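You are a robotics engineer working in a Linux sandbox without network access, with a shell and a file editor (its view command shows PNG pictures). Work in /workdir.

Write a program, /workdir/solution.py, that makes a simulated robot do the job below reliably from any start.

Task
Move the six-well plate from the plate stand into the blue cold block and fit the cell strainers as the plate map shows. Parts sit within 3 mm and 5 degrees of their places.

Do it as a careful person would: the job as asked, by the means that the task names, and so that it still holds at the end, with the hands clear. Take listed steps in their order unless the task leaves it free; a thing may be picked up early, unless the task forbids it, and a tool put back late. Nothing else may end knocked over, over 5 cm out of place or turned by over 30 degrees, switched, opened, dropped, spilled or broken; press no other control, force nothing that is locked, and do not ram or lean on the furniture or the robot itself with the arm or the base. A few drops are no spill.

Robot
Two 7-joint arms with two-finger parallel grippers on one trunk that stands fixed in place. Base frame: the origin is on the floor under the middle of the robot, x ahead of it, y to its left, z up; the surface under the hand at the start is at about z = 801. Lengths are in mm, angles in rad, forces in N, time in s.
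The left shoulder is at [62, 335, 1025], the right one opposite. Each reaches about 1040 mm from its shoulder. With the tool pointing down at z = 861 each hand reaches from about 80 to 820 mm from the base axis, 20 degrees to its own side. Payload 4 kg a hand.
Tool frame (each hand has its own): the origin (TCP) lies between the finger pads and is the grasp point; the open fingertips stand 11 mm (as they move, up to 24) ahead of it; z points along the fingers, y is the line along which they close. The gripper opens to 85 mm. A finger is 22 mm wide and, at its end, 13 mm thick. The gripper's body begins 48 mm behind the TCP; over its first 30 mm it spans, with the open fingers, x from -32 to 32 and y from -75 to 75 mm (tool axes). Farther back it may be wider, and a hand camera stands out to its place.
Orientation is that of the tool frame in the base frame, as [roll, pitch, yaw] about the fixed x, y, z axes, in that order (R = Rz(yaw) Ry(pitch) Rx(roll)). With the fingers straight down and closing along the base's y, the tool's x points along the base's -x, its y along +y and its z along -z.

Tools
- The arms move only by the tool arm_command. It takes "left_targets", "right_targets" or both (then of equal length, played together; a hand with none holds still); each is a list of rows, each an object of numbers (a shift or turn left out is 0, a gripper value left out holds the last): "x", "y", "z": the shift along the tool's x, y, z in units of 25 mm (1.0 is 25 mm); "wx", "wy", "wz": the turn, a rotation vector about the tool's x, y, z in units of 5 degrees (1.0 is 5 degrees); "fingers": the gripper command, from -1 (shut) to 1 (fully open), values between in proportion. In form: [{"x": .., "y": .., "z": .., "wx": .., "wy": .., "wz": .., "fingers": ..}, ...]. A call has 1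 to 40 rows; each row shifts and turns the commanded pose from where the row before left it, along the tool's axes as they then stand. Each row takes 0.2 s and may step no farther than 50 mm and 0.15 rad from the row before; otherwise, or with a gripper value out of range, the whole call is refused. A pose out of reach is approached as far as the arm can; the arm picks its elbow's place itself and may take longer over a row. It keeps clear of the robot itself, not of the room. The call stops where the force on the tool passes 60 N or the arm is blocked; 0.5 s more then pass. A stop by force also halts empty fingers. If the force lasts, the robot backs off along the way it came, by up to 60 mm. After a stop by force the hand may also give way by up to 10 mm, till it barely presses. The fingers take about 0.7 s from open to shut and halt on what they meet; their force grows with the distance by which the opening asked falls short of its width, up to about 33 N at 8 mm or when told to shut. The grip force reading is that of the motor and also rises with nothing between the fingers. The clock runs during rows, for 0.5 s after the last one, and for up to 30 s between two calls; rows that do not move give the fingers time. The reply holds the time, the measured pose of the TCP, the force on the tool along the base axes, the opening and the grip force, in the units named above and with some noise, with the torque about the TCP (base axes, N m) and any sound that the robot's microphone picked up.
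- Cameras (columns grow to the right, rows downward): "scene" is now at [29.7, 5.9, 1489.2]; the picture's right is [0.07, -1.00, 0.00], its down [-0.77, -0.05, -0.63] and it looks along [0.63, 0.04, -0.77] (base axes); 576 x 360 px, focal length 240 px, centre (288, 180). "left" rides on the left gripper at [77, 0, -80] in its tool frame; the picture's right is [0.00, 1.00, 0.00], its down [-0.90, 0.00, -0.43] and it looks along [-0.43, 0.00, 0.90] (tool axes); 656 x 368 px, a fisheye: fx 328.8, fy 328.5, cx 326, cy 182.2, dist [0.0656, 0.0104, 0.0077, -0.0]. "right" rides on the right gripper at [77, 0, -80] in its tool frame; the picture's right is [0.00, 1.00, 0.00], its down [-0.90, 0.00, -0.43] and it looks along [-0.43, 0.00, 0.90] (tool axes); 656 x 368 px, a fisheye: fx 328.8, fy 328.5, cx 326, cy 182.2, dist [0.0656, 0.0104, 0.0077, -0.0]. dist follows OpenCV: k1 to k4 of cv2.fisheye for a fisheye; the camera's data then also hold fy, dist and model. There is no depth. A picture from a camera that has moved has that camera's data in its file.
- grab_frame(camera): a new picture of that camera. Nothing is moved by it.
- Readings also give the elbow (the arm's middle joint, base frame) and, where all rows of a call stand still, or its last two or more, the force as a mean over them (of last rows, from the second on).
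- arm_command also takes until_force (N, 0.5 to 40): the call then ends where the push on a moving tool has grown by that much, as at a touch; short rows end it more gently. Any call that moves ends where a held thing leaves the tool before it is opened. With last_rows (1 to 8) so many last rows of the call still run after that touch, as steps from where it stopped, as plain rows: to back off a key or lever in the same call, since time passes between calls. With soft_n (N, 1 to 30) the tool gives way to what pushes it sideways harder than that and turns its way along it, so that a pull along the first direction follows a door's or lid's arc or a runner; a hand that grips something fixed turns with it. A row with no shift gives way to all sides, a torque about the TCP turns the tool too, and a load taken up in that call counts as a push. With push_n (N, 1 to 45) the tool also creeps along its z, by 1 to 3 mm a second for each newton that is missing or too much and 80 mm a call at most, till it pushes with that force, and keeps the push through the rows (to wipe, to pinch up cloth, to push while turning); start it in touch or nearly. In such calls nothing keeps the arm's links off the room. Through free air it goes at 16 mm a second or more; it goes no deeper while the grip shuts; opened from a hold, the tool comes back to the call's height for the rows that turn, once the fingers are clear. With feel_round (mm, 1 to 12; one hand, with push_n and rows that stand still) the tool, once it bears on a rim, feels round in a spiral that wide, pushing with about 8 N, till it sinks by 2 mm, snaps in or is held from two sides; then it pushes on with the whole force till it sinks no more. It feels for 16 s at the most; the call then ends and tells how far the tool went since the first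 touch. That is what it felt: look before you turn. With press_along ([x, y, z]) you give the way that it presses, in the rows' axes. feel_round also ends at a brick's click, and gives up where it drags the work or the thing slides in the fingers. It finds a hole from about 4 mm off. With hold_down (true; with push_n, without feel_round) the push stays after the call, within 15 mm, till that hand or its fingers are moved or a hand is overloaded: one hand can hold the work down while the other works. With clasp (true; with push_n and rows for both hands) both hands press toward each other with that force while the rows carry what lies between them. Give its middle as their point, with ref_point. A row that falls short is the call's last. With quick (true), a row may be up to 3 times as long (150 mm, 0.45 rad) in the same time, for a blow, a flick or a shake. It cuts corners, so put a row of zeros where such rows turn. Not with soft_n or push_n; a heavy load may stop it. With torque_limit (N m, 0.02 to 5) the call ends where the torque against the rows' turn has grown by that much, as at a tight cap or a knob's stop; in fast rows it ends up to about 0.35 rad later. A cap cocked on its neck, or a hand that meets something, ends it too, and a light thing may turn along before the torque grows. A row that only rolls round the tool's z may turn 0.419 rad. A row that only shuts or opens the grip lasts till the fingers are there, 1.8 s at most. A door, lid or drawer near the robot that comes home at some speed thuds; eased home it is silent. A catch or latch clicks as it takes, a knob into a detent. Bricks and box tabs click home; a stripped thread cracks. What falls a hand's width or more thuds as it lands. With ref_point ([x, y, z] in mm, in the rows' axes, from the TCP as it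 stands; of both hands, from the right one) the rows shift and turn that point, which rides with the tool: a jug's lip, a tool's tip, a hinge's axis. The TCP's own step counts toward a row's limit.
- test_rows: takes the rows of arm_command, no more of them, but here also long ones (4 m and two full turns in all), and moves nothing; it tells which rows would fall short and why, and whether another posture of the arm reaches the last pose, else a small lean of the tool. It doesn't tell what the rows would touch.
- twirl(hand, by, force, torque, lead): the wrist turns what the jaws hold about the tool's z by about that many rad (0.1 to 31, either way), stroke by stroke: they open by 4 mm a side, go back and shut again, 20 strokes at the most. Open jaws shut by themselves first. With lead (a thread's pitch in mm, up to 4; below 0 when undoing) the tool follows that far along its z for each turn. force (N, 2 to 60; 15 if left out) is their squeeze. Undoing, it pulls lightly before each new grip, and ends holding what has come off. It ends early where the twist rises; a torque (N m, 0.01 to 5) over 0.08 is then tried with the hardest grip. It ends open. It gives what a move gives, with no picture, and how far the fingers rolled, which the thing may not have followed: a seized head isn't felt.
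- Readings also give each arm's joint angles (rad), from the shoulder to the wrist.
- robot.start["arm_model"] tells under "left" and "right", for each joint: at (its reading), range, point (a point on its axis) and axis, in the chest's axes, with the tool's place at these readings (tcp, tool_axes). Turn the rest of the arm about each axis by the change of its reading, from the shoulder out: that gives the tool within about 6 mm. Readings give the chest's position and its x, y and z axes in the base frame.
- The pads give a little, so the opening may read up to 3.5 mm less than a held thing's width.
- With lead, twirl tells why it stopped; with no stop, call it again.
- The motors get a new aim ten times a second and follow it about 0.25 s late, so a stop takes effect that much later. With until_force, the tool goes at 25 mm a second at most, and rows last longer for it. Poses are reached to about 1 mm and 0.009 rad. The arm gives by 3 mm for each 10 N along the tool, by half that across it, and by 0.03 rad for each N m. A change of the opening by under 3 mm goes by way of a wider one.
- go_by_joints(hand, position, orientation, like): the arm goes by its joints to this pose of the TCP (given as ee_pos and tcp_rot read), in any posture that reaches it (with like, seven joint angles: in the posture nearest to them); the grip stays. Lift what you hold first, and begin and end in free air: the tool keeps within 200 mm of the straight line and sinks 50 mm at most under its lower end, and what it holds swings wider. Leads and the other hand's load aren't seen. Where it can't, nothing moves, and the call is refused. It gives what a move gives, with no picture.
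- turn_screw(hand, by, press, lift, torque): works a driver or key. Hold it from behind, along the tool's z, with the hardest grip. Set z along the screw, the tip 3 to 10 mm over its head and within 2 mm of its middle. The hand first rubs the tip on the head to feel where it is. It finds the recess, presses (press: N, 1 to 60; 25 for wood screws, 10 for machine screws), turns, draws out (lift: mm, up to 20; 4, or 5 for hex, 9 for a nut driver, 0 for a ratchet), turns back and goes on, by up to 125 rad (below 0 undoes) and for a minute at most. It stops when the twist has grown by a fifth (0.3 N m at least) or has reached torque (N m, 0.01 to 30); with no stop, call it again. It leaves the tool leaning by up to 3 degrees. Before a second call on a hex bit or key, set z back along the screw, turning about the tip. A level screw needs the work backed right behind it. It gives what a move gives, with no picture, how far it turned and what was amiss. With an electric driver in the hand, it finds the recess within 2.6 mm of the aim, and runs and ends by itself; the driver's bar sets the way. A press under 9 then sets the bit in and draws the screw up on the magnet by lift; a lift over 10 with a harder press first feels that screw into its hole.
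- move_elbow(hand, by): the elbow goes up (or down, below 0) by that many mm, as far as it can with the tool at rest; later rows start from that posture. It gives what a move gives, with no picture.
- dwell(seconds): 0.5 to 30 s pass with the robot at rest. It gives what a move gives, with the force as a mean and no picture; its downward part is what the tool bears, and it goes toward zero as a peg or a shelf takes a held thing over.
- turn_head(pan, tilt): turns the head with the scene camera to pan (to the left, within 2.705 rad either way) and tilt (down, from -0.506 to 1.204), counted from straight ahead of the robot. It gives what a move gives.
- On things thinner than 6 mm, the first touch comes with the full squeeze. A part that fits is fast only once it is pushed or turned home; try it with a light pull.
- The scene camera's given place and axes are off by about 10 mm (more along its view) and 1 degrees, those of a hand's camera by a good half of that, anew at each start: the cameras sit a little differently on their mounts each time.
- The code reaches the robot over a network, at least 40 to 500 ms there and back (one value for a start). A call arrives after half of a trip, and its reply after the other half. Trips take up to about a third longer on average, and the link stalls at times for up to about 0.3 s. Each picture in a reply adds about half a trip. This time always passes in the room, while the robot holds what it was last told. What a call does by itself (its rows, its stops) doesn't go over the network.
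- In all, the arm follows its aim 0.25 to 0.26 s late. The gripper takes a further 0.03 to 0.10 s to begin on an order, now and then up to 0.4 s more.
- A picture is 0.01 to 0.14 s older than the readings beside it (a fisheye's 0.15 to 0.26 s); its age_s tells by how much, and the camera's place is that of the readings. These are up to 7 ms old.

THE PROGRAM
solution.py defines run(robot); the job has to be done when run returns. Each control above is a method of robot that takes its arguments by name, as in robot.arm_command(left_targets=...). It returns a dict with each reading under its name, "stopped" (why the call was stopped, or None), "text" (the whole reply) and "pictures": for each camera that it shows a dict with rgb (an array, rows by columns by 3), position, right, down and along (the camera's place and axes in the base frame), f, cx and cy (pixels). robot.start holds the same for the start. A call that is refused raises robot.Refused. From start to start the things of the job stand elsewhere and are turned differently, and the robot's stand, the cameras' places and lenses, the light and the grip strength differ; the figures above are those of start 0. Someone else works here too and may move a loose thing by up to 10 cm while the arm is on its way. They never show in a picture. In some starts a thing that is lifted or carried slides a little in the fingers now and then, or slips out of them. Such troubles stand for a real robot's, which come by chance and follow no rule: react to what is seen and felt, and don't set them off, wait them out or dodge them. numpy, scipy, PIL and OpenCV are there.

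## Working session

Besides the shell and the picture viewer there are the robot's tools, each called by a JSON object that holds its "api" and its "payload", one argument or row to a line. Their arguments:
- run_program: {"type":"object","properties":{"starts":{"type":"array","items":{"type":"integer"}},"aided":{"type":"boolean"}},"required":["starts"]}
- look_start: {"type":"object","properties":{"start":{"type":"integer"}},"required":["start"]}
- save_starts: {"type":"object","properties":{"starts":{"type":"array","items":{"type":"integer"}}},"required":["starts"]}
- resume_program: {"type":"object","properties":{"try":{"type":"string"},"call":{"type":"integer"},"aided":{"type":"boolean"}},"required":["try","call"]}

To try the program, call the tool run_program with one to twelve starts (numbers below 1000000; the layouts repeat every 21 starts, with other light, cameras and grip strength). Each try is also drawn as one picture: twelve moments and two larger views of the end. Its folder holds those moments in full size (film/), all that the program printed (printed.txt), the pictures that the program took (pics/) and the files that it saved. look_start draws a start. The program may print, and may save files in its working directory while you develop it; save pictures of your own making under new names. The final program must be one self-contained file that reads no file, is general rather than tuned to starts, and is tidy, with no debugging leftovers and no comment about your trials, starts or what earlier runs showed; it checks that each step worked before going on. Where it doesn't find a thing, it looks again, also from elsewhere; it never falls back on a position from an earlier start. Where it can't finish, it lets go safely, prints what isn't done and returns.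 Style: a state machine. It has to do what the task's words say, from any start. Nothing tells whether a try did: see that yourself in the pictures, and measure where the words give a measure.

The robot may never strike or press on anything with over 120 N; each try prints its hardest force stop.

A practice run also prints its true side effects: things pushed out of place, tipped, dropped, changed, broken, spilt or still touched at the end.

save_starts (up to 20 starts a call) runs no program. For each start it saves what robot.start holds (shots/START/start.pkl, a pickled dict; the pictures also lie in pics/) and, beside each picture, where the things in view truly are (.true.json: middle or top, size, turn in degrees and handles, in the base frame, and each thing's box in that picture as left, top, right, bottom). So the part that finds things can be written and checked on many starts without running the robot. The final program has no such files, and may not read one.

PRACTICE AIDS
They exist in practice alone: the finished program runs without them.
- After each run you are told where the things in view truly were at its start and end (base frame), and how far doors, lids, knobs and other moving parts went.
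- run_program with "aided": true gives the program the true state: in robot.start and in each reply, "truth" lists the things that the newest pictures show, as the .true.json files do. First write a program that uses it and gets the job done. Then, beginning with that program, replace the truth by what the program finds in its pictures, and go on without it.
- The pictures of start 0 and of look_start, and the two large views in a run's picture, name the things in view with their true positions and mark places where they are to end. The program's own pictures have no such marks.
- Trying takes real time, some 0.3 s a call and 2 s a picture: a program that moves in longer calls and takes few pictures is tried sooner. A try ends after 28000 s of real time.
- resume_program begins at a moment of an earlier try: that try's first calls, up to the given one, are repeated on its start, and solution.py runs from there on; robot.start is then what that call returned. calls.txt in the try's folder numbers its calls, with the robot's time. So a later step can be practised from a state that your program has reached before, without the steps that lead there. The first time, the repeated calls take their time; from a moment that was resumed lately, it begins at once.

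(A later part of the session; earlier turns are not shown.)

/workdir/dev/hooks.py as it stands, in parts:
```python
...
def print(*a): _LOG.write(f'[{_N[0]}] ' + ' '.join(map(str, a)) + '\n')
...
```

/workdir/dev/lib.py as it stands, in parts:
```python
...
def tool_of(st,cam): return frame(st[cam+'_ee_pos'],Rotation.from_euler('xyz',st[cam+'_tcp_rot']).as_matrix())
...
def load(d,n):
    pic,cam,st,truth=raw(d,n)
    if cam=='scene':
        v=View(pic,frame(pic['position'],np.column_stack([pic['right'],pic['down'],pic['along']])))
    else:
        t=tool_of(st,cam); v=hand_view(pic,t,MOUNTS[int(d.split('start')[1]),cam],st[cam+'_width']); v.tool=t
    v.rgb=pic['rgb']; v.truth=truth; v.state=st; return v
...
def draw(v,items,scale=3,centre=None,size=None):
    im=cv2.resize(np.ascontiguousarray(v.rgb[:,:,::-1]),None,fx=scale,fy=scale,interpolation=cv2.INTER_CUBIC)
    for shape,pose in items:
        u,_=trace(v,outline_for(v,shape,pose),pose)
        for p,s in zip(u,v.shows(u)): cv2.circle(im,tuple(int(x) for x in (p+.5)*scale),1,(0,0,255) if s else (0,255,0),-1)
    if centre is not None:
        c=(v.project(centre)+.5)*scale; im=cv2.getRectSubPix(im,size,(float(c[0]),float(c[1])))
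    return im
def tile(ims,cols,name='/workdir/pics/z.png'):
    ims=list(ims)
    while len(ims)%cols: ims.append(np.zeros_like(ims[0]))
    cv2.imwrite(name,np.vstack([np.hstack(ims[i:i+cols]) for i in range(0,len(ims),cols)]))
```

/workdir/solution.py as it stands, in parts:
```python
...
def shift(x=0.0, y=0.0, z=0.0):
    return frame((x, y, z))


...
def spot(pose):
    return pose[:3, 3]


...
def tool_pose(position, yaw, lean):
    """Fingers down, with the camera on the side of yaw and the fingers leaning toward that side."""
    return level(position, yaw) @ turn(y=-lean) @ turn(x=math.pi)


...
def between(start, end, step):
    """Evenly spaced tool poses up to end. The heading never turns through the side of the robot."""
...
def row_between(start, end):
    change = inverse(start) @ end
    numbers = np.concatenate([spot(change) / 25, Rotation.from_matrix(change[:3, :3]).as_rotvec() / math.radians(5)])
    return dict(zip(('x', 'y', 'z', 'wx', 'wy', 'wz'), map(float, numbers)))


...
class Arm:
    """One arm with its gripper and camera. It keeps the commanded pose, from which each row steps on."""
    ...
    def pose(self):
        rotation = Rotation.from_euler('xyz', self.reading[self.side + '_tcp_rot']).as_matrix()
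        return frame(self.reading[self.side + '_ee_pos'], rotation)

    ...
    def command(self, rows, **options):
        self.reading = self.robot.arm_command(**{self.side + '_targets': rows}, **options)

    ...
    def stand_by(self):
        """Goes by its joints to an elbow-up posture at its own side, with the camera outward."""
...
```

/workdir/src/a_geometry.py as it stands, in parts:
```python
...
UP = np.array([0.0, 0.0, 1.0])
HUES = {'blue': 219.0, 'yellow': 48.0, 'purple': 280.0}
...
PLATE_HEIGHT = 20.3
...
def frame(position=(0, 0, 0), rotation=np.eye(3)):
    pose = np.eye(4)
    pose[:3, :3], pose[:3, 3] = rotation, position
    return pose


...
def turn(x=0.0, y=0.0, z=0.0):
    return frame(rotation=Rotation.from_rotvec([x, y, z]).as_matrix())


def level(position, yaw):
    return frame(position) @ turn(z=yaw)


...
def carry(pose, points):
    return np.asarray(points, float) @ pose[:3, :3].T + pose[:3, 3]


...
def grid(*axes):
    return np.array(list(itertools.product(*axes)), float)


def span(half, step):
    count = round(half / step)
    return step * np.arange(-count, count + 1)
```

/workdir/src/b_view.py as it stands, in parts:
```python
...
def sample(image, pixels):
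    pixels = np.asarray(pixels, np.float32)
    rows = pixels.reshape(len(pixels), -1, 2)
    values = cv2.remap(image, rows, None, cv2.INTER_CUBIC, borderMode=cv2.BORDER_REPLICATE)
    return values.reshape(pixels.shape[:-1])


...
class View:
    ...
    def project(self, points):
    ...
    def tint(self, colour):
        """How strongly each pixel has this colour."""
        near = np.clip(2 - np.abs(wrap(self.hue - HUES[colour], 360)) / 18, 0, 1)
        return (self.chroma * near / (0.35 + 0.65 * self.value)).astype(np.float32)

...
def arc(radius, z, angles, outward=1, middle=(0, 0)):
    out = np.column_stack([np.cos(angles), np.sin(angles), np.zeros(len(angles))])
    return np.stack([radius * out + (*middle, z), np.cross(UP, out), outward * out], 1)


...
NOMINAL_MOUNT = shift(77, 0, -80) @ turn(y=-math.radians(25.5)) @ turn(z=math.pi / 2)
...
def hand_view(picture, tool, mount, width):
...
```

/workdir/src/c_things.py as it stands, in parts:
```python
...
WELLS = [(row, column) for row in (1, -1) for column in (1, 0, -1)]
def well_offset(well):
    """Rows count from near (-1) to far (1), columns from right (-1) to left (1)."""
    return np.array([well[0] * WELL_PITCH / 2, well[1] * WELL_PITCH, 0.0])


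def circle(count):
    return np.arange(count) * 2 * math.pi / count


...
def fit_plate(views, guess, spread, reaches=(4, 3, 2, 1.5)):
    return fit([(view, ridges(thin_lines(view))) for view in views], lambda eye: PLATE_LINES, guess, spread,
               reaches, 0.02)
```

```bash
cd /workdir; grep -h -E "^\s+(aim|fit (True|False)|fitting yaw)" runs/00[89]*/log.txt | paste - - - | sed 's/    */ /g' | head -80; sed -n 125,140p runs/008_start22/calls.txt | cut -c1-250
```

```text
 fitting yaw 0.00 5.00	 aim [ 0.33  0.79 23.39]	 fit True [-0.07 -0.41 -1.11]
 fitting yaw 0.00 5.00	 aim [ 0.25  0.14 22.28]	 fit True [1.15 0.24 0.48]
 fitting yaw -67.50 4.41	 aim [-0.62  0.31 20.81]	 fit True [-0.42  2.81 -0.29]
 fitting yaw 0.00 5.00	 aim [ 1.49  1.67 22.43]	 fit True [ 0.59  1.77 13.83]
 fitting yaw 0.00 5.00	 aim [-0.6 0.8  22.19]	 fit True [ 0.3 0.1  -0.11]
 fitting yaw 45.00 4.61	 aim [ 0.02 -0.49 22.21]	 fit True [-1.18 -0.69  0.71]
 fitting yaw -45.00 3.67	 aim [-0.06  0.04 22.8 ]	 fit True [0.64 0.04 0.1 ]
 fitting yaw 0.00 5.00	 aim [-0.29 -0. 21.6 ]	 fit True [ 0.61 -0.3  -0.5 ]
 fitting yaw 0.00 5.00	 aim [-0.21 -1.13 22.18]	 fit True [-0.41 -0.53 -0.22]
 fitting yaw -67.50 4.41	 aim [ 0.41  0.53 22.41]	 fit True [ 0.31  0.43 11.71]
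 fitting yaw -67.50 4.41	 aim [-0.3  -0.06 22.33]	 fit True [-0.1  -0.56  0.03]
 fitting yaw 0.00 5.00	 aim [ 0.03 -0.4  22.78]	 fit True [ 0.33 -0.4  -0.72]
 fitting yaw 45.00 2.66	 aim [-0.57  0.48 22.25]	 fit True [-0.47  1.28  0.35]
 fitting yaw -45.00 4.36	 aim [-0.05 -0.44 22.78]	 fit True [ 0.65 -0.34 -0.62]
 fitting yaw 0.00 5.00	 aim [ 0.22 -0.45 22.81]	 fit True [ 0.52 -0.15 -1.19]
 fitting yaw 0.00 5.00	 aim [-0.46 -0.32 23.27]	 fit True [-0.36 -0.42  0.37]
 fitting yaw -75.00 4.35	 aim [ 0.36  0.91 21.61]	 fit True [ 0.06  0.51 -0.09]
 fitting yaw 0.00 5.00	 aim [-0.19 -0.43 22.33]	 fit True [ 0.21 -0.13 -0.77]
 fitting yaw 45.00 2.27	 aim [ 0.07 -0.11 22.08]	 fit True [ 0.57 -0.51  0.88]
 fitting yaw -45.00 3.31	 aim [-0.07 -0.37 22.66]	 fit True [ 0.03  0.83 -0.04]
 fitting yaw 0.00 5.00	 aim [ 0.19  0.31 22.17]	 fit True [-0.41  0.31 -1.13]
 fitting yaw 0.00 5.00	 aim [ 0.17  0.62 20.14]	 fit True [0.27 0.92 0.44]
 fitting yaw -75.00 4.35	 aim [ 0.15  1.09 21.41]	 fit True [ 0.15  1.19 12.01]
 fitting yaw -75.00 4.35	 aim [ 0.24 -0.5  22.15]	 fit True [ 0.74 -0.1  13.55]
 fitting yaw -75.00 4.35	 aim [ 0.04  0.37 21.62]	 fit True [ 0.14  0.57 -0.58]
 fitting yaw 0.00 5.00	 aim [-0.13  0.32 23.15]	 fit True [ 0.07 -0.08 11.15]
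 fitting yaw 0.00 5.00	 aim [-0.16 -0.18 21.82]	 fit True [-0.26 -0.18 -0.68]
 fitting yaw 45.00 3.17	 aim [ 0.54 -0.69 21.72]	 fit True [ 0.44 -0.29  0.82]
 fitting yaw -45.00 2.79	 aim [ 0.93 -0.47 21.01]	 fit True [ 0.23 -0.97 -0.29]
 fitting yaw 0.00 5.00	 aim [-0.43  0.23 20.37]	 fit True [-1.53  0.63 -0.73]
 fitting yaw 0.00 5.00	 aim [ 0.09 -0.05 22.63]	 fit True [0.79 0.25 0.33]
 fitting yaw -67.50 4.41	 aim [ 0.73  0.54 21.99]	 fit True [ 0.13  0.24 -0.71]
 fitting yaw 0.00 5.00	 aim [ 0.47 -0.02 23.3 ]	 fit True [-0.03  1.08 -0.7 ]
 fitting yaw 45.00 4.01	 aim [-0.06  0.21 21.28]	 fit True [1.24 0.21 0.48]
 fitting yaw -45.00 4.61	 aim [ 0.26 -0.09 21.22]	 fit True [-0.14 -0.19 -0.18]
 fitting yaw 0.00 5.00	 aim [-1.54  0.38 21.84]	 fit True [-2.14 -0.32  0.64]
 fitting yaw 0.00 5.00	 aim [-0.29 -0.29 20.77]	 fit True [0.31 1.31 0.47]
 fitting yaw -67.50 4.41	 aim [ 0.2 0.5  21.89]	 fit True [0.4  0.4  0.09]
 fitting yaw 0.00 5.00	 aim [ 0.51  1.22 22.  ]	 fit True [ 1.01 -0.08 -0.5 ]
 fitting yaw 45.00 3.91	 aim [-0.32  0.82 23.14]	 fit True [ 0.58 -0.98  0.24]
 fitting yaw -45.00 3.65	 aim [ 0.25  0.28 23.28]	 fit True [-0.45  0.88 13.98]
 fitting yaw -45.00 4.06	 aim [ 0.43 -0.9  20.9 ]	 fit True [ 0.53 -0.5 0.1 ]
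 fitting yaw 0.00 5.00	 aim [-0.97  1.2  21.54]	 fit True [-2.47  2.1  16.14]
 fitting yaw 0.00 5.00	 aim [-0.27 -0.78 20.88]	 fit True [-0.57 -0.58  2.18]
 fitting yaw 0.00 5.00	 aim [-0.51  0.72 21.54]	 fit True [0.69 0.02 0.04]
 fitting yaw -75.00 4.35	 aim [-0.68 -0.35 21.92]	 fit True [-1.28 -0.85 11.62]
 fitting yaw -75.00 4.35	 aim [ 0.4  -0.38 21.7 ]	 fit True [ 0.2 0.52 11.  ]
 fitting yaw -75.00 4.35	 aim [ 0.59 -0.41 21.99]	 fit True [ 0.19 -0.91 -0.41]
 fitting yaw 0.00 5.00	 aim [-0.9 0.59 22.73]	 fit True [-0.9 1.69 11.13]
 fitting yaw 0.00 5.00	 aim [-0.44 -0.13 20.89]	 fit True [-0.44 -0.13 -0.41]
 fitting yaw 45.00 3.42	 aim [ 0.74  0.45 22.84]	 fit True [0.64 0.85 0.94]
 fitting yaw -45.00 4.15	 aim [-0.48  0.45 22.46]	 fit True [-0.28  0.55  0.06]
 fitting yaw 0.00 5.00	 aim [-0.07 -0.06 22.55]	 fit True [ 0.23  0.14 -0.85]
 fitting yaw 0.00 5.00	 aim [-0.43  0.14 21.87]	 fit True [ 0.27  0.84 -0.23]
 fitting yaw -67.50 4.41	 aim [ 0.25 -0.11 22.68]	 fit True [ 0.05 -0.61  0.18]
 fitting yaw 0.00 5.00	 aim [ 0. -0.33 21.92]	 fit True [-0.2  -0.93 -0.28]
 fitting yaw 45.00 4.43	 aim [-0.78  0.97 22.28]	 fit True [-0.88  0.97  0.58]
 fitting yaw -45.00 4.30	 fitting yaw 0.00 5.00	 aim [ 0.24 -0.05 22.89]
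 fit True [-0.16 -0.55 -1.71]	 fitting yaw 0.00 5.00	 aim [-0.27 -0.25 21.85]
 fit True [-1.07 -0.35  0.05]	 fitting yaw -67.50 4.41	 aim [ 0.1  -0.45 21.78]
 fit True [ 0.5  -0.65 -0.22]	 fitting yaw 0.00 5.00	 aim [ 0.43 -0.16 21.25]
 fit True [ 0.43 -0.46  0.05]	 fitting yaw 45.00 3.57	 aim [ 0.32  0.03 22.32]
 fit True [0.52 0.93 1.32]	 fitting yaw -45.00 2.86	 aim [ 0.28 -0.13 22.17]
 fit True [ 0.58  0.27 -0.13]	 fitting yaw 0.00 5.00	 aim [-0.66 -0.35 20.55]
 fit True [-0.26 -0.25 -0.55]	 fitting yaw 0.00 5.00	 aim [-0.18  0.34 22.42]
 fit True [0.62 0.54 0.22]	 fitting yaw -67.50 4.41	 aim [ 0.13 -0.12 21.57]
 fit True [-0.57 -1.92 -0.13]	 fitting yaw 0.00 5.00	 aim [ 0.2 0.36 22.7 ]
 fit True [0.8  1.16 1.1 ]	 fitting yaw 45.00 4.61	 aim [ 0.47  0.14 22.31]
 fit True [ 0.07 -0.56  0.41]	 fitting yaw -45.00 3.40	 aim [ 0.56  0.87 21.85]
 fit True [ 0.66  0.27 -0.15]		
125 186.4 s dwell
126 186.6 s grab_frame
127 187.8 s arm_command
128 188.7 s arm_command
129 190.3 s arm_command
130 191.6 s arm_command
131 194.4 s arm_command
132 195.5 s dwell
133 195.7 s grab_frame
134 196.9 s arm_command
135 198.1 s dwell
136 198.3 s grab_frame
137 199.5 s arm_command
138 200.4 s arm_command
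139 201.4 s arm_command
140 203.0 s arm_command
```

```bash
cd /workdir; grep -h -B7 -A8 -E "fit True \[ *-?[0-9.]+ +-?[0-9.]+ +1[0-9]\." runs/008_start22/log.txt runs/009_start24/log.txt runs/009_start27/log.txt | grep -v "pic " | cut -c1-110 | head -120
```

```text
    strainer in hand 0.86 [-0.6  0.  -1.2 -0.   0.6  0. ] 30.40
    plate 0.83 [ 0.2  0.4 -0.5  0.1  0.1 -0. ]
    strainer in hand 0.88 [-0.1  0.1 -0.  -0.2 -0.  -0. ] 30.40
    plate 0.85 [-0.1 -0.1  0.2  0.   0.1  0.1]
    aim [ 0.41  0.53 22.41]
    fit True [ 0.31  0.43 11.71]
[140] fit strainer
    fitting yaw -67.50 4.41
    strainer in hand 0.90 [ 0.1 -0.1  0.1  0.4 -0.2  0. ] 30.40
    plate 0.85 [-0.  -0.  -0.1  0.   0.1 -0.1]
    strainer in hand 0.88 [ 0.   0.   0.  -0.3 -0.  -0. ] 30.40
    plate 0.83 [ 0.1  0.1  0.1  0.  -0.   0. ]
--
    strainer in hand 0.88 [-0.5 -0.1 -1.3  0.9  0.5 -0. ] 30.40
    plate 0.90 [ 0.1 -0.  -0.3 -0.   0.   0. ]
    strainer in hand 0.86 [-0.   0.  -0.  -0.4 -0.1  0. ] 30.40
    plate 0.92 [ 0.1  0.1  0.4 -0.   0.1 -0. ]
    aim [ 0.15  1.09 21.41]
    fit True [ 0.15  1.19 12.01]
[153] fit strainer
    fitting yaw -75.00 4.35
    strainer in hand 0.88 [-0.  -0.1 -0.1  0.6 -0.  -0. ] 30.40
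    plate 0.87 [ 0.5 -0.2 -0.2 -0.   0.   0.1]
    strainer in hand 0.88 [ 0.   0.   0.1 -0.3 -0.1 -0. ] 30.40
    plate 0.90 [-0.2  0.1  0.  -0.   0.1  0.1]
    aim [ 0.24 -0.5  22.15]
    fit True [ 0.74 -0.1  13.55]
[163] fit strainer
    fitting yaw -75.00 4.35
    strainer in hand 0.86 [-0.1 -0.1  0.   0.5 -0.6  0. ] 30.40
    plate 0.85 [-0.  -0.5 -0.  -0.1  0.1 -0.1]
    strainer in hand 0.87 [ 0.   0.1  0.  -0.4 -0.1 -0. ] 30.40
    plate 0.90 [-0.1  0.4  0.1 -0.1  0.   0.1]
--
    strainer in hand 0.85 [-1.5 -0.  -2.   0.3  0.8  0. ] 31.10
    plate 0.90 [-0.1  0.1 -0.1  0.   0.1 -0. ]
    strainer in hand 0.73 [-0.2 -0.1 -0.3  0.1 -0.2  0. ] 31.10
    plate 0.84 [-0.1 -0.1 -0.   0.   0.1  0.1]
    aim [-0.13  0.32 23.15]
    fit True [ 0.07 -0.08 11.15]
[195] fit strainer
    fitting yaw 0.00 5.00
    strainer in hand 0.85 [ 0.1  0.   0.2 -0.  -0.1 -0. ] 31.10
    plate 0.87 [-0.2 -0.   0.  -0.   0.1 -0.1]
    strainer in hand 0.73 [ 0.   0.   0.  -0.  -0.1  0. ] 31.10
    plate 0.84 [ 0.2 -0.1 -0.2  0.   0.1 -0. ]
--
    strainer in hand 0.79 [-0.4  0.   5.5 -0.2  0.8  0. ] 30.40
    plate 0.84 [ 0.3  0.4  0.1  0.1 -0.2  0. ]
    strainer in hand 0.92 [-0.2  0.  -0.3 -0.1 -0.2  0. ] 30.40
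    plate 0.81 [ 0.  -0.3 -0.1 -0.  -0.2  0.1]
    aim [-0.97  1.2  21.54]
    fit True [-2.47  2.1  16.14]
[100] fit strainer
    fitting yaw 0.00 5.00
    strainer in hand 0.87 [ 0.2 -0.   0.2  0.2  0.3 -0. ] 30.40
    plate 0.83 [ 0.1  0.2  0.1  0.1 -0.1 -0.1]
    strainer in hand 0.87 [-0.2  0.  -0.3 -0.2  0.   0. ] 30.40
    plate 0.79 [-0.1 -0.2 -0.2 -0.  -0.2  0. ]
--
    strainer in hand 0.87 [-0.9  0.2 -1.  -0.5 -0.   0. ] 31.40
    plate 0.89 [-0.3 -0.  -0.4 -0.2  0.1  0.1]
    strainer in hand 0.88 [ 0.1  0.1  0.1 -0.3  0.   0. ] 31.40
    plate 0.92 [-0.2  0.2  0.2 -0.1 -0.1 -0. ]
    aim [-0.68 -0.35 21.92]
    fit True [-1.28 -0.85 11.62]
[166] fit strainer
    fitting yaw -75.00 4.35
    strainer in hand 0.86 [ 0.1 -0.1  0.   0.1 -0.1 -0. ] 31.40
    plate 0.90 [-0.7 -0.3 -0.1 -0.1  0.1  0. ]
    strainer in hand 0.90 [-0.1  0.1 -0.1 -0.1  0.   0. ] 31.40
    plate 0.91 [ 0.2  0.2  0.2 -0.1 -0.  -0. ]
    aim [ 0.4  -0.38 21.7 ]
    fit True [ 0.2   0.52 11.  ]
[176] fit strainer
    fitting yaw -75.00 4.35
    strainer in hand 0.84 [ 0.2 -0.1  0.2  0.5 -0.  -0. ] 31.40
    plate 0.89 [-0.  -0.2 -0.4 -0.2 -0.   0. ]
    strainer in hand 0.91 [-0.1  0.1 -0.1 -0.5  0.  -0. ] 31.40
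    plate 0.89 [ 0.1  0.2  0.2 -0.1 -0.1 -0. ]
--
    strainer in hand 0.84 [-0.9  0.1 -2.3 -0.2  0.1 -0. ] 31.20
    plate 0.90 [ 0.   0.1 -0.4 -0.  -0.1  0.1]
    strainer in hand 0.84 [ 0.1 -0.1  0.1  0.1 -0.  -0. ] 31.20
    plate 0.86 [ 0.1 -0.1  0.2 -0.  -0.1  0. ]
    aim [-0.9   0.59 22.73]
    fit True [-0.9   1.69 11.13]
[214] fit strainer
    fitting yaw 0.00 5.00
    strainer in hand 0.82 [-0.1  0.  -0.   0.1 -0.   0. ] 31.20
    plate 0.88 [ 1.   1.2 -0.2 -0.  -0.1  0.3]
    strainer in hand 0.77 [-0.1 -0.   0.5 -0.2 -0.3  0. ] 30.30
    plate 0.83 [-0.  -0.1 -0.1 -0.  -0.1 -0. ]
```

```bash
cd /workdir; cat > dev/exp1.py <<'E'


def run(robot):
    np.set_printoptions(suppress=True, precision=2, linewidth=250)
    arm = Arm(robot, 'right'); arm.stand_by()
    out = open('log.txt', 'w', buffering=1)
    def rep(tag): 
        out.write(f"{tag} {spot(arm.pose) - spot(cmd[0])} rot {np.degrees(Rotation.from_matrix(arm.pose[:3,:3] @ cmd[0][:3,:3].T).as_rotvec())} f {arm.reading['right_wrist_force']}\n")
    cmd = [arm.aim]
    def to(p, step=28, **k):
        path = [cmd[0]] + between(cmd[0], p, step)
        arm.command([row_between(*x) for x in zip(path, path[1:])], **k); cmd[0] = p
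    base = tool_pose((420, -30, 930), 0, 0)
    to(base); rep('arrive')
    for i in range(4): arm.command([{}]); rep('zero')
    for i in range(2): arm.reading = robot.dwell(seconds=0.5); rep('dwell')
    for i in range(5):
        to(shift(z=20) @ base); rep('up'); to(base); rep('down')
    for i in range(4):
        to(shift(z=20) @ base); to(base, 5, until_force=5); rep('down slow')
    for i in range(8): to(shift(z=-2) @ cmd[0]); rep('z-2')
    for i in range(6): to(shift(y=0.7) @ cmd[0]); rep('y+.7')
    for i in range(6): to(shift(y=-0.7) @ cmd[0]); rep('y-.7')
    for i in range(6): to(shift(x=0.7) @ cmd[0]); rep('x+.7')
    for i in range(6): to(shift(x=-0.7) @ cmd[0]); rep('x-.7')
E
cat src/[a-e]_*.py dev/exp1.py > solution.py
```

```text
(no output)
```

{"api": "run_program", "payload": {
  "starts": [0],
  "aided": true
}}

```text
start 0: the program ran to its end; ended at 65 s after 58 calls; force stops 0; side effects: none; picture: runs/010_start0/film.png
truly, at the start (base frame, mm): six-well plate with thermometer strip middle [793.0, 260.0, 1059.0], turned -90.0 degrees; cell strainer middle [448.0, -32.0, 814.0], turned -32.0 degrees; cell strainer middle [303.0, -223.0, 814.0], turned 50.0 degrees; cell strainer middle [411.0, 165.0, 814.0], turned 117.0 degrees; cell strainer middle [447.0, -120.0, 814.0], turned 11.0 degrees; cell strainer middle [216.0, 35.0, 814.0], turned 87.0 degrees; cell strainer middle [401.0, -275.0, 814.0], turned -39.0 degrees; cold block middle [310.0, 60.0, 811.0], turned -90.0 degrees; plate map middle [280.0, 246.0, 816.0], turned -81.0 degrees
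truly, at the end (base frame, mm): six-well plate with thermometer strip middle [793.0, 260.0, 1059.0], turned -90.0 degrees; cell strainer middle [448.0, -32.0, 814.0], turned -32.0 degrees; cell strainer middle [303.0, -223.0, 814.0], turned 50.0 degrees; cell strainer middle [411.0, 165.0, 814.0], turned 117.0 degrees; cell strainer middle [447.0, -120.0, 814.0], turned 11.0 degrees; cell strainer middle [216.0, 35.0, 814.0], turned 87.0 degrees; cell strainer middle [401.0, -275.0, 814.0], turned -39.0 degrees; strainer tray middle [329.0, -110.0, 804.0], turned -90.0 degrees; cold block middle [310.0, 60.0, 811.0], turned -90.0 degrees; print head lever middle [700.0, -108.0, 994.0], turned to -0.0 degrees (shut 0.0, open 85.0); plate map middle [280.0, 246.0, 816.0], turned -81.0 degrees; apply button middle [528.0, -339.0, 834.0], slid to -0.0 (shut 0.0, open 4.0); print head middle [776.0, -117.0, 961.0], slid to -0.0 (shut 0.0, open 10.0); pinch roller lever middle [788.0, -56.0, 886.0], turned to 0.0 degrees (shut 0.0, open 50.0); feed button middle [528.0, -376.0, 834.0], slid to -0.0 (shut 0.0, open 4.0); ribbon take-up knob middle [773.0, -138.0, 1053.0], turned to 0.0 degrees (shut 0.0, open 360.0)
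truly, parts that move: labeller power switch turns from 0 (shut) to 60 (open) degrees: 60 at the start, 60 to 60 on the way, 60 at the end; reset button slides from 0 (shut) to 4 (open) mm: -0 at the start, -0 to -0 on the way, -0 at the end; feed button slides from 0 (shut) to 4 (open) mm: -0 at the start, -0 to -0 on the way, -0 at the end; apply button slides from 0 (shut) to 4 (open) mm: -0 at the start, -0 to -0 on the way, -0 at the end; printer cover turns from 0 (shut) to 165 (open) degrees: -0 at the start, -0 to -0 on the way, -0 at the end; print head lever turns from 0 (shut) to 85 (open) degrees: -0 at the start, -0 to -0 on the way, -0 at the end; print head slides from 0 (shut) to 10 (open) mm: -0 at the start, -0 to -0 on the way, -0 at the end; pinch roller lever turns from 0 (shut) to 50 (open) degrees: 0 at the start, 0 to 0 on the way, 0 at the end
```

```bash
cd /workdir; cat runs/010_start0/log.txt
```

```text
arrive [-0.2  2.3  0.6] rot [-0.03 -0.29  0.06] f [-0.4, 1.0, -0.4]
zero [-0.3  1.9  0.9] rot [ 0.09 -0.29  0.06] f [0.0, 0.0, 0.6]
zero [-0.3  1.9  0.9] rot [ 0.09 -0.29  0.06] f [0.6, 0.2, 0.9]
zero [-0.3  1.8  0.9] rot [ 0.09 -0.29  0.06] f [0.3, -0.1, -0.1]
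zero [-0.3  1.8  0.9] rot [ 0.09 -0.29  0.06] f [-0.7, 0.6, 0.0]
dwell [-0.3  1.8  0.9] rot [ 0.09 -0.29  0.06] f [-0.3, -0.7, 0.3]
dwell [-0.3  1.8  0.9] rot [ 0.09 -0.29  0.06] f [-0.3, -0.7, 0.7]
up [-0.8  0.5  2. ] rot [ 0.21 -0.4   0.12] f [0.4, -0.7, -0.4]
down [-0.2  0.9  1.2] rot [ 0.09 -0.23  0.11] f [-0.2, 0.1, -0.9]
up [-0.5  0.4  1.4] rot [ 0.21 -0.4   0.12] f [0.1, -0.5, 0.0]
down [ 0.1 -0.6  0.9] rot [ 0.09 -0.23  0.  ] f [1.1, -1.1, 0.2]
up [0.2 0.8 1.2] rot [ 0.21 -0.29  0.12] f [0.1, -1.1, -0.3]
down [0.8 0.6 0.8] rot [ 0.09 -0.29  0.  ] f [-0.6, -0.3, -1.1]
up [0.6 0.4 0.6] rot [ 0.21 -0.4   0.12] f [0.1, -0.4, 0.0]
down [ 0.4 -0.1  0.2] rot [ 0.09 -0.29  0.11] f [0.7, 0.3, 1.0]
up [ 0.4  0.  -0.3] rot [ 0.09 -0.4   0.  ] f [0.8, 0.0, -1.1]
down [0.  0.5 0. ] rot [ 0.09 -0.23  0.11] f [-0.2, -0.3, 0.4]
down slow [-0.4  1.4  1.1] rot [ 0.09 -0.29  0.  ] f [0.2, -1.0, 0.7]
down slow [0.4 1.3 1.6] rot [ 0.09 -0.29  0.  ] f [-0.8, -0.4, -0.2]
down slow [-0.1  0.9  1.7] rot [ 0.09 -0.29  0.  ] f [0.3, -0.3, 0.1]
down slow [0.8 1.2 0.7] rot [ 0.09 -0.29  0.11] f [0.1, -1.3, 1.0]
z-2 [0.5 0.9 1. ] rot [ 0.09 -0.29  0.11] f [0.2, 0.5, -0.8]
z-2 [0.7 1.  1.1] rot [ 0.09 -0.29  0.11] f [1.1, -0.4, 0.2]
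z-2 [0.4 1.3 0.9] rot [ 0.09 -0.29  0.11] f [-0.3, 0.2, 0.5]
z-2 [0.7 1.  0.7] rot [ 0.09 -0.29  0.11] f [0.0, 0.7, 0.1]
z-2 [0.8 1.1 0.5] rot [ 0.09 -0.29  0.11] f [-0.1, 0.0, 0.6]
z-2 [0.8 0.2 1. ] rot [ 0.09 -0.29  0.11] f [0.1, 0.0, 0.3]
z-2 [0.5 1.  1.4] rot [ 0.09 -0.29  0.11] f [-0.3, 0.0, 0.7]
z-2 [0.7 0.7 0.6] rot [ 0.09 -0.29  0.11] f [0.4, 0.7, -1.1]
y+.7 [0.7 1.3 0.9] rot [ 0.09 -0.29  0.11] f [-0.2, 0.4, 0.1]
y+.7 [0.4 1.7 0.6] rot [ 0.09 -0.29  0.11] f [0.1, -0.1, 0.0]
y+.7 [0.4 0.8 0.5] rot [ 0.09 -0.29  0.11] f [-0.7, -1.3, -0.7]
y+.7 [0.5 1.3 0.9] rot [ 0.09 -0.29  0.11] f [-0.2, 0.2, -0.1]
y+.7 [0.7 0.5 1. ] rot [ 0.09 -0.29  0.11] f [-1.2, 0.5, 0.6]
y+.7 [0.6 0.9 1.2] rot [ 0.09 -0.29  0.11] f [0.2, -0.8, 1.3]
y-.7 [0.6 1.6 1.2] rot [ 0.09 -0.29  0.11] f [-0.7, 0.5, 1.2]
y-.7 [0.6 1.1 1.1] rot [ 0.09 -0.29  0.11] f [0.3, -0.6, 0.1]
y-.7 [0.7 0.8 1.1] rot [ 0.09 -0.29  0.11] f [0.5, -0.2, -0.2]
y-.7 [0.7 1.6 1.2] rot [ 0.09 -0.29  0.11] f [0.8, -0.4, 0.3]
y-.7 [0.7 1.5 1.1] rot [ 0.09 -0.29  0.11] f [0.9, 0.0, -0.3]
y-.7 [0.7 1.2 1.3] rot [ 0.09 -0.29  0.11] f [0.0, -0.4, -0.3]
x+.7 [1.2 1.1 1.6] rot [ 0.09 -0.29  0.11] f [0.9, 0.2, -1.0]
x+.7 [0.4 1.  1.5] rot [ 0.09 -0.29  0.11] f [-0.4, -0.9, 0.0]
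x+.7 [0.7 1.2 1.4] rot [ 0.09 -0.29  0.11] f [-0.4, 0.7, 0.2]
x+.7 [0.9 1.2 1.4] rot [ 0.09 -0.29  0.11] f [0.6, 0.6, -0.1]
x+.7 [0.2 1.2 1.4] rot [ 0.09 -0.29  0.11] f [0.2, -0.6, 0.6]
x+.7 [0.6 1.6 1.2] rot [ 0.09 -0.29  0.11] f [1.0, 0.7, 0.5]
x-.7 [1.2 1.6 1.2] rot [ 0.09 -0.29  0.11] f [-0.3, 0.3, -0.2]
x-.7 [0.9 0.1 1.3] rot [ 0.09 -0.29  0.11] f [-0.5, -0.2, 0.0]
x-.7 [0.5 1.2 1.3] rot [ 0.09 -0.29  0.11] f [-0.5, -0.4, 0.2]
x-.7 [1.3 1.2 1.4] rot [ 0.09 -0.29  0.11] f [0.3, -0.2, -0.6]
x-.7 [1.  0.8 1.2] rot [ 0.09 -0.29  0.11] f [-0.4, -0.8, -0.3]
x-.7 [0.3 0.9 1.2] rot [ 0.09 -0.29  0.11] f [0.6, 0.2, 0.5]
```

```bash
cd /workdir; for s in 009_start25 009_start26 009_start27 009_start30 009_start23 009_start24; do echo == $s; awk '/find block/{p=1} /read map/{p=0} /carry plate/{p=1} /inspect wells/{exit} p' runs/$s/log.txt | grep -E "^\s+(block|plate in|seat)" | sed -e 's/ tilt 0.0//' -e 's/Fit(//' -e 's/  */ /g' | cut -c1-100; done
```

```text
== 009_start25
 block [ 495.1 -127.3 814.5] yaw 45.1 s=1.00)
 plate in hand 0.73 [ 0.3 1. -1.2 -0.4 0.2 -0.1] 51.90
 block [ 495.1 -127. 814.5] yaw 45.2 s=0.90)
 plate in hand 0.86 [-0. -0. -0.1 0. 0.2 -0. ] 51.90
 plate in hand 0.88 [-0. -0. 0. -0. 0. -0.] 51.90
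 block [ 495.1 -127.7 814.2] yaw 45.2 s=0.84) [-0.5 -0.6 -0.3 0. -0. -0.1]
 seat True [ 0.28 -0.09 5.9 ]
 block [ 494.9 -127.4 814.5] yaw 45.2 s=0.90)
 plate in hand 0.86 [-0. 0. 0.1 -0.1 -0.1 0. ] 51.90
 plate in hand 0.89 [-0. 0. 0. -0. -0. -0.] 51.90
 block [ 495.9 -128.8 814.1] yaw 45.3 s=0.69) [-0.3 -1.7 -0.3 0. 0. 0. ]
 seat True [-0.49 -0.18 6.72]
 block [ 495.2 -127.4 814.5] yaw 45.1 s=0.94)
 plate in hand 0.86 [-0. 0. -0. 0. 0. 0.] 51.90
 plate in hand 0.88 [ 0. -0. 0. -0. -0. -0.] 51.90
 block [ 495.1 -127.5 814.6] yaw 45.1 s=0.57) [-0.2 -0. 0.2 -0. -0. -0.1]
 seat True [-1.01 -0.08 -0.15]
 block [ 495.4 -127.3 814.4] yaw 45.2 s=1.00)
 seated plate 0.81 [-0.9 0.6 0.4 -0.2 -0.2 -0.2]
== 009_start26
 block [ 495.2 -127.3 815. ] yaw 45.1 s=1.00)
 plate in hand 0.73 [-0.1 -1.7 -1.4 -0.2 -0.2 0. ] 51.60
 block [ 495.3 -127. 814.7] yaw 45.2 s=0.91)
 plate in hand 0.87 [ 0.1 -0. -0. 0. 0.2 -0. ] 51.60
 plate in hand 0.89 [ 0. 0. 0. 0. -0. -0.] 51.60
 block [ 496.2 -128.7 812.8] yaw 45.2 s=0.74) [-0.5 -1.8 -1.9 -0. -0. 0. ]
 seat True [0.88 0.56 8.2 ]
 block [ 495. -127.4 814.6] yaw 45.1 s=0.96)
 plate in hand 0.87 [ 0. -0. 0. -0. 0. -0.] 51.60
 plate in hand 0.88 [ 0. 0. -0. 0. -0.1 -0. ] 51.60
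 block [ 495.9 -128.2 813.2] yaw 45.1 s=0.86) [ 0. -1.2 -1.5 -0. -0. -0.1]
 seat True [0. 0.27 7.21]
 block [ 495.3 -127.1 814.9] yaw 45.1 s=0.97)
 plate in hand 0.87 [ 0. -0. 0. -0. 0. 0.] 51.60
 plate in hand 0.90 [ 0. 0. -0. 0. -0.1 0. ] 51.60
 block [ 496.2 -128.2 812.7] yaw 45.1 s=0.83) [-0.2 -1.4 -2.2 -0. -0. -0. ]
 seat True [-1.01 1.67 2.23]
 block [ 495.2 -127. 814.7] yaw 45.1 s=1.00)
 seated plate 0.88 [ 0.6 0.6 0.1 -0.2 -0.2 -0. ]
== 009_start27
 block [495. -56.9 814.9] yaw 45.1 s=1.00)
 plate in hand 0.79 [-0. -0.1 -0.5 -0. 0. -0.3] 51.90
 block [494.7 -56.9 814.6] yaw 45.1 s=0.84)
 plate in hand 0.87 [ 0. 0. -0. -0. 0.2 0. ] 51.90
 plate in hand 0.93 [ 0. -0. 0. 0. -0. -0.] 51.90
 block [494.9 -56.9 815. ] yaw 45.2 s=0.70) [ 0.1 -0.1 0.4 0. -0. 0.1]
 seat True [ 0.02 -0.27 4.68]
 block [495. -56.7 814.8] yaw 45.2 s=0.84)
 plate in hand 0.88 [-0. -0. 0. 0. -0.1 0. ] 51.90
 plate in hand 0.94 [ 0. -0. 0. 0. 0. -0.] 51.90
 block [494.8 -56.9 815. ] yaw 45.2 s=0.68) [-0.3 0. 0.3 -0. -0. 0. ]
 seat True [ 0.51 -0.22 -0.39]
 block [495.2 -56.5 815. ] yaw 45.0 s=1.00)
 seated plate 0.90 [-0.2 -0.6 -0. -0.1 -0.2 -0.1]
== 009_start30
 block [530.9 -91.5 814.9] yaw 45.1 s=1.00)
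 plate in hand 0.76 [-0.2 0.7 -1.5 -0.3 0. 0.1] 52.10
 block [530.8 -91.4 814.5] yaw 45.0 s=0.96)
 plate in hand 0.85 [ 0. -0. -0. 0.1 0.3 0.1] 52.10
 plate in hand 0.87 [-0. 0. 0.1 -0. -0.1 -0. ] 52.10
 block [531.6 -92.6 812.2] yaw 45.2 s=0.79) [-0.3 -1.4 -2.3 0. -0. 0.2]
 seat True [-0.01 0.43 8. ]
 block [530.8 -91.6 814.3] yaw 45.1 s=0.96)
 plate in hand 0.84 [-0. -0. 0. 0. -0.1 0. ] 52.10
 plate in hand 0.88 [-0. 0. 0.1 -0. -0.1 0. ] 52.10
 block [530.6 -92. 815.2] yaw 45.2 s=0.72) [-0.5 -0.2 0.9 -0. 0. 0.1]
 seat True [-0.2 0.04 -0.36]
 block [530.8 -91.2 814.6] yaw 45.2 s=1.00)
 seated plate 0.86 [-0.4 0.7 0.2 -0.1 -0.4 0.3]
== 009_start23
 block [530.1 -92.1 814.7] yaw 45.1 s=1.00)
 plate in hand 0.78 [-0.7 -1. -1. 0.1 0.1 0.1] 51.70
 block [530.4 -92.3 814.7] yaw 45.0 s=0.91)
 plate in hand 0.88 [ 0.1 0. 0. -0.1 0.3 0. ] 51.70
 plate in hand 0.90 [-0. -0. -0. 0. 0. 0.] 51.70
 block [529.6 -91.9 813.7] yaw 45.1 s=0.68) [-0.2 0.8 -1. 0. -0. 0. ]
 seat True [-0.44 -0.16 1.16]
 block [530.3 -91.9 814.9] yaw 45.0 s=1.00)
 seated plate 0.87 [-0.8 0.8 0.1 -0.2 -0.2 0.2]
== 009_start24
 block [ 494.7 -127.2 814.5] yaw 45.1 s=1.00)
 plate in hand 0.70 [ 0.1 1. -0.5 -0.2 -0. -0. ] 51.80
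 block [ 495. -127.5 814.5] yaw 45.0 s=0.94)
 plate in hand 0.86 [ 0. 0. -0.1 0. 0.1 -0. ] 51.80
 plate in hand 0.89 [ 0. -0. 0.1 0. -0.1 -0. ] 51.80
 block [ 495.2 -128. 814. ] yaw 45.1 s=0.67) [-0.2 -0.5 -0.5 -0. -0. 0. ]
 seat True [ 0.24 -0.09 0.97]
 block [ 495.2 -127.4 814.5] yaw 45.0 s=1.00)
 seated plate 0.85 [-0.3 -0.7 0.3 -0. -0.2 0.1]
```

```bash
cd /workdir; cat >> dev/lib.py <<'E'
def load2(d,n,cache={}):
    """loads picture n of an unaided dev run"""
    def pk(n): return pickle.load(open(f'/workdir/runs/{d}/p{n:03d}.pkl','rb'))
    r=pk(n); cam=list(r['pictures'])[0]; st=r['state']
    if (d,cam) not in cache:
        import re
        m=re.findall(r'mount \S+ \[(.*?)\]',open(f'/workdir/runs/{d}/log.txt').read())[0 if cam=='right' else 1]
        e=np.array(m.split(),float); cache[d,cam]=NOMINAL_MOUNT@frame(e[:3])@turn(*np.radians(e[3:]))
    t=tool_of(st,cam); v=hand_view(r['pictures'][cam],t,cache[d,cam],st[cam+'_width']); v.tool=t; v.rgb=r['pictures'][cam]['rgb']; v.state=st
    return v
E
cat > dev/u7.py <<'E'
exec(open('/workdir/dev/lib.py').read())
import re
ims=[]
for d in sorted(glob.glob('/workdir/runs/00[89]*')):
    d=d.split('/')[-1]; L=open(f'/workdir/runs/{d}/log.txt').read()
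    ms=list(re.finditer(r'inspect wells\n\s+pic (\d+).*\n.*\n\s+block Fit\(\[(.*?)\] yaw (\S+)',L))
    for m in (ms[3],ms[-1]):
        v=load2(d,int(m[1])); blk=level(np.array(m[2].split(),float),math.radians(float(m[3])))
        pl=fit_plate([v],blk@shift(z=PLATE_HEIGHT),(2,2,2,.02,.02,.02),(6,3,2,1.5)).pose
        out=[]
        for w in WELLS:
            top=pl@frame(well_offset(w)+11.7*UP)
            fl=np.median(sample(v.tint('blue'),v.project(carry(top,grid(span(4,2),span(4,2),[-27.5])))))
            rim=[np.percentile(sample(v.tint(c),v.project(carry(top,arc(14.2,0,circle(24))[:,0]))),25) for c in HUES]
            out.append(f'{fl:.2f}|'+' '.join(f'{x:.2f}' for x in rim))
        print(d[-2:],'  '.join(out))
        if m is ms[3]: ims.append(draw(v,[],2,spot(pl),(520,380)))
tile(ims[:9],3)
E
python dev/u7.py
```

```text
21 0.41|0.17 0.00 0.00  0.40|0.17 0.00 0.00  0.42|0.16 0.00 0.00  0.02|0.00 0.00 0.34  0.02|0.00 0.62 0.00  0.02|0.55 0.00 0.00
21 0.02|0.56 0.00 0.00  0.02|0.00 0.62 0.00  0.02|0.00 0.00 0.49  0.02|0.00 0.00 0.38  0.02|0.00 0.60 0.00  0.02|0.54 0.00 0.00
22 0.42|0.18 0.00 0.00  0.41|0.16 0.00 0.00  0.44|0.16 0.00 0.00  0.04|0.00 0.00 0.38  0.03|0.00 0.58 0.00  0.03|0.59 0.00 0.00
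22 0.04|0.61 0.00 0.00  0.03|0.00 0.58 0.00  0.03|0.00 0.00 0.48  0.03|0.00 0.00 0.39  0.03|0.00 0.58 0.00  0.03|0.60 0.00 0.00
23 0.40|0.14 0.00 0.00  0.38|0.17 0.00 0.00  0.41|0.14 0.00 0.00  0.00|0.00 0.00 0.43  0.00|0.00 0.62 0.00  0.00|0.62 0.00 0.00
23 0.01|0.47 0.00 0.00  0.01|0.00 0.56 0.00  0.01|0.00 0.00 0.46  0.01|0.00 0.00 0.43  0.00|0.00 0.62 0.00  0.00|0.60 0.00 0.00
24 0.43|0.18 0.00 0.00  0.42|0.26 0.00 0.00  0.44|0.16 0.00 0.00  0.05|0.00 0.00 0.42  0.04|0.00 0.60 0.00  0.04|0.57 0.00 0.00
24 0.04|0.52 0.00 0.00  0.03|0.00 0.53 0.00  0.03|0.00 0.00 0.49  0.04|0.00 0.00 0.40  0.03|0.00 0.56 0.00  0.04|0.55 0.00 0.00
25 0.44|0.19 0.00 0.00  0.42|0.24 0.00 0.00  0.43|0.17 0.00 0.00  0.05|0.00 0.00 0.44  0.04|0.00 0.66 0.00  0.04|0.59 0.00 0.00
25 0.04|0.56 0.00 0.00  0.03|0.00 0.61 0.00  0.03|0.00 0.00 0.49  0.04|0.00 0.00 0.43  0.03|0.00 0.65 0.00  0.04|0.61 0.00 0.00
26 0.45|0.15 0.00 0.00  0.43|0.26 0.00 0.00  0.45|0.15 0.00 0.00  0.03|0.00 0.00 0.44  0.03|0.00 0.61 0.00  0.03|0.53 0.00 0.00
26 0.04|0.57 0.00 0.00  0.03|0.00 0.55 0.00  0.03|0.00 0.00 0.49  0.04|0.00 0.00 0.43  0.02|0.00 0.60 0.00  0.03|0.53 0.00 0.00
27 0.41|0.14 0.00 0.00  0.40|0.20 0.00 0.00  0.43|0.14 0.00 0.00  0.02|0.00 0.00 0.47  0.02|0.00 0.66 0.00  0.02|0.66 0.00 0.00
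27 0.02|0.65 0.00 0.00  0.01|0.00 0.74 0.00  0.02|0.00 0.00 0.49  0.02|0.00 0.00 0.47  0.01|0.00 0.63 0.00  0.02|0.67 0.00 0.00
28 0.41|0.17 0.00 0.00  0.39|0.19 0.00 0.00  0.42|0.15 0.00 0.00  0.01|0.00 0.00 0.38  0.01|0.00 0.59 0.00  0.01|0.49 0.00 0.00
28 0.01|0.54 0.00 0.00  0.01|0.00 0.53 0.00  0.39|0.14 0.00 0.00  0.01|0.00 0.00 0.36  0.01|0.00 0.57 0.00  0.01|0.47 0.00 0.00
29 0.43|0.17 0.00 0.00  0.42|0.22 0.00 0.00  0.45|0.16 0.00 0.00  0.04|0.00 0.00 0.44  0.03|0.00 0.61 0.00  0.04|0.61 0.00 0.00
29 0.02|0.61 0.00 0.00  0.02|0.00 0.63 0.00  0.02|0.00 0.00 0.51  0.03|0.00 0.00 0.42  0.02|0.00 0.60 0.00  0.02|0.61 0.00 0.00
30 0.43|0.18 0.00 0.00  0.42|0.19 0.00 0.00  0.45|0.16 0.00 0.00  0.03|0.00 0.00 0.45  0.02|0.00 0.68 0.00  0.02|0.58 0.00 0.00
30 0.02|0.60 0.00 0.00  0.02|0.00 0.65 0.00  0.02|0.00 0.00 0.48  0.02|0.00 0.00 0.46  0.02|0.00 0.65 0.00  0.02|0.59 0.00 0.00
```

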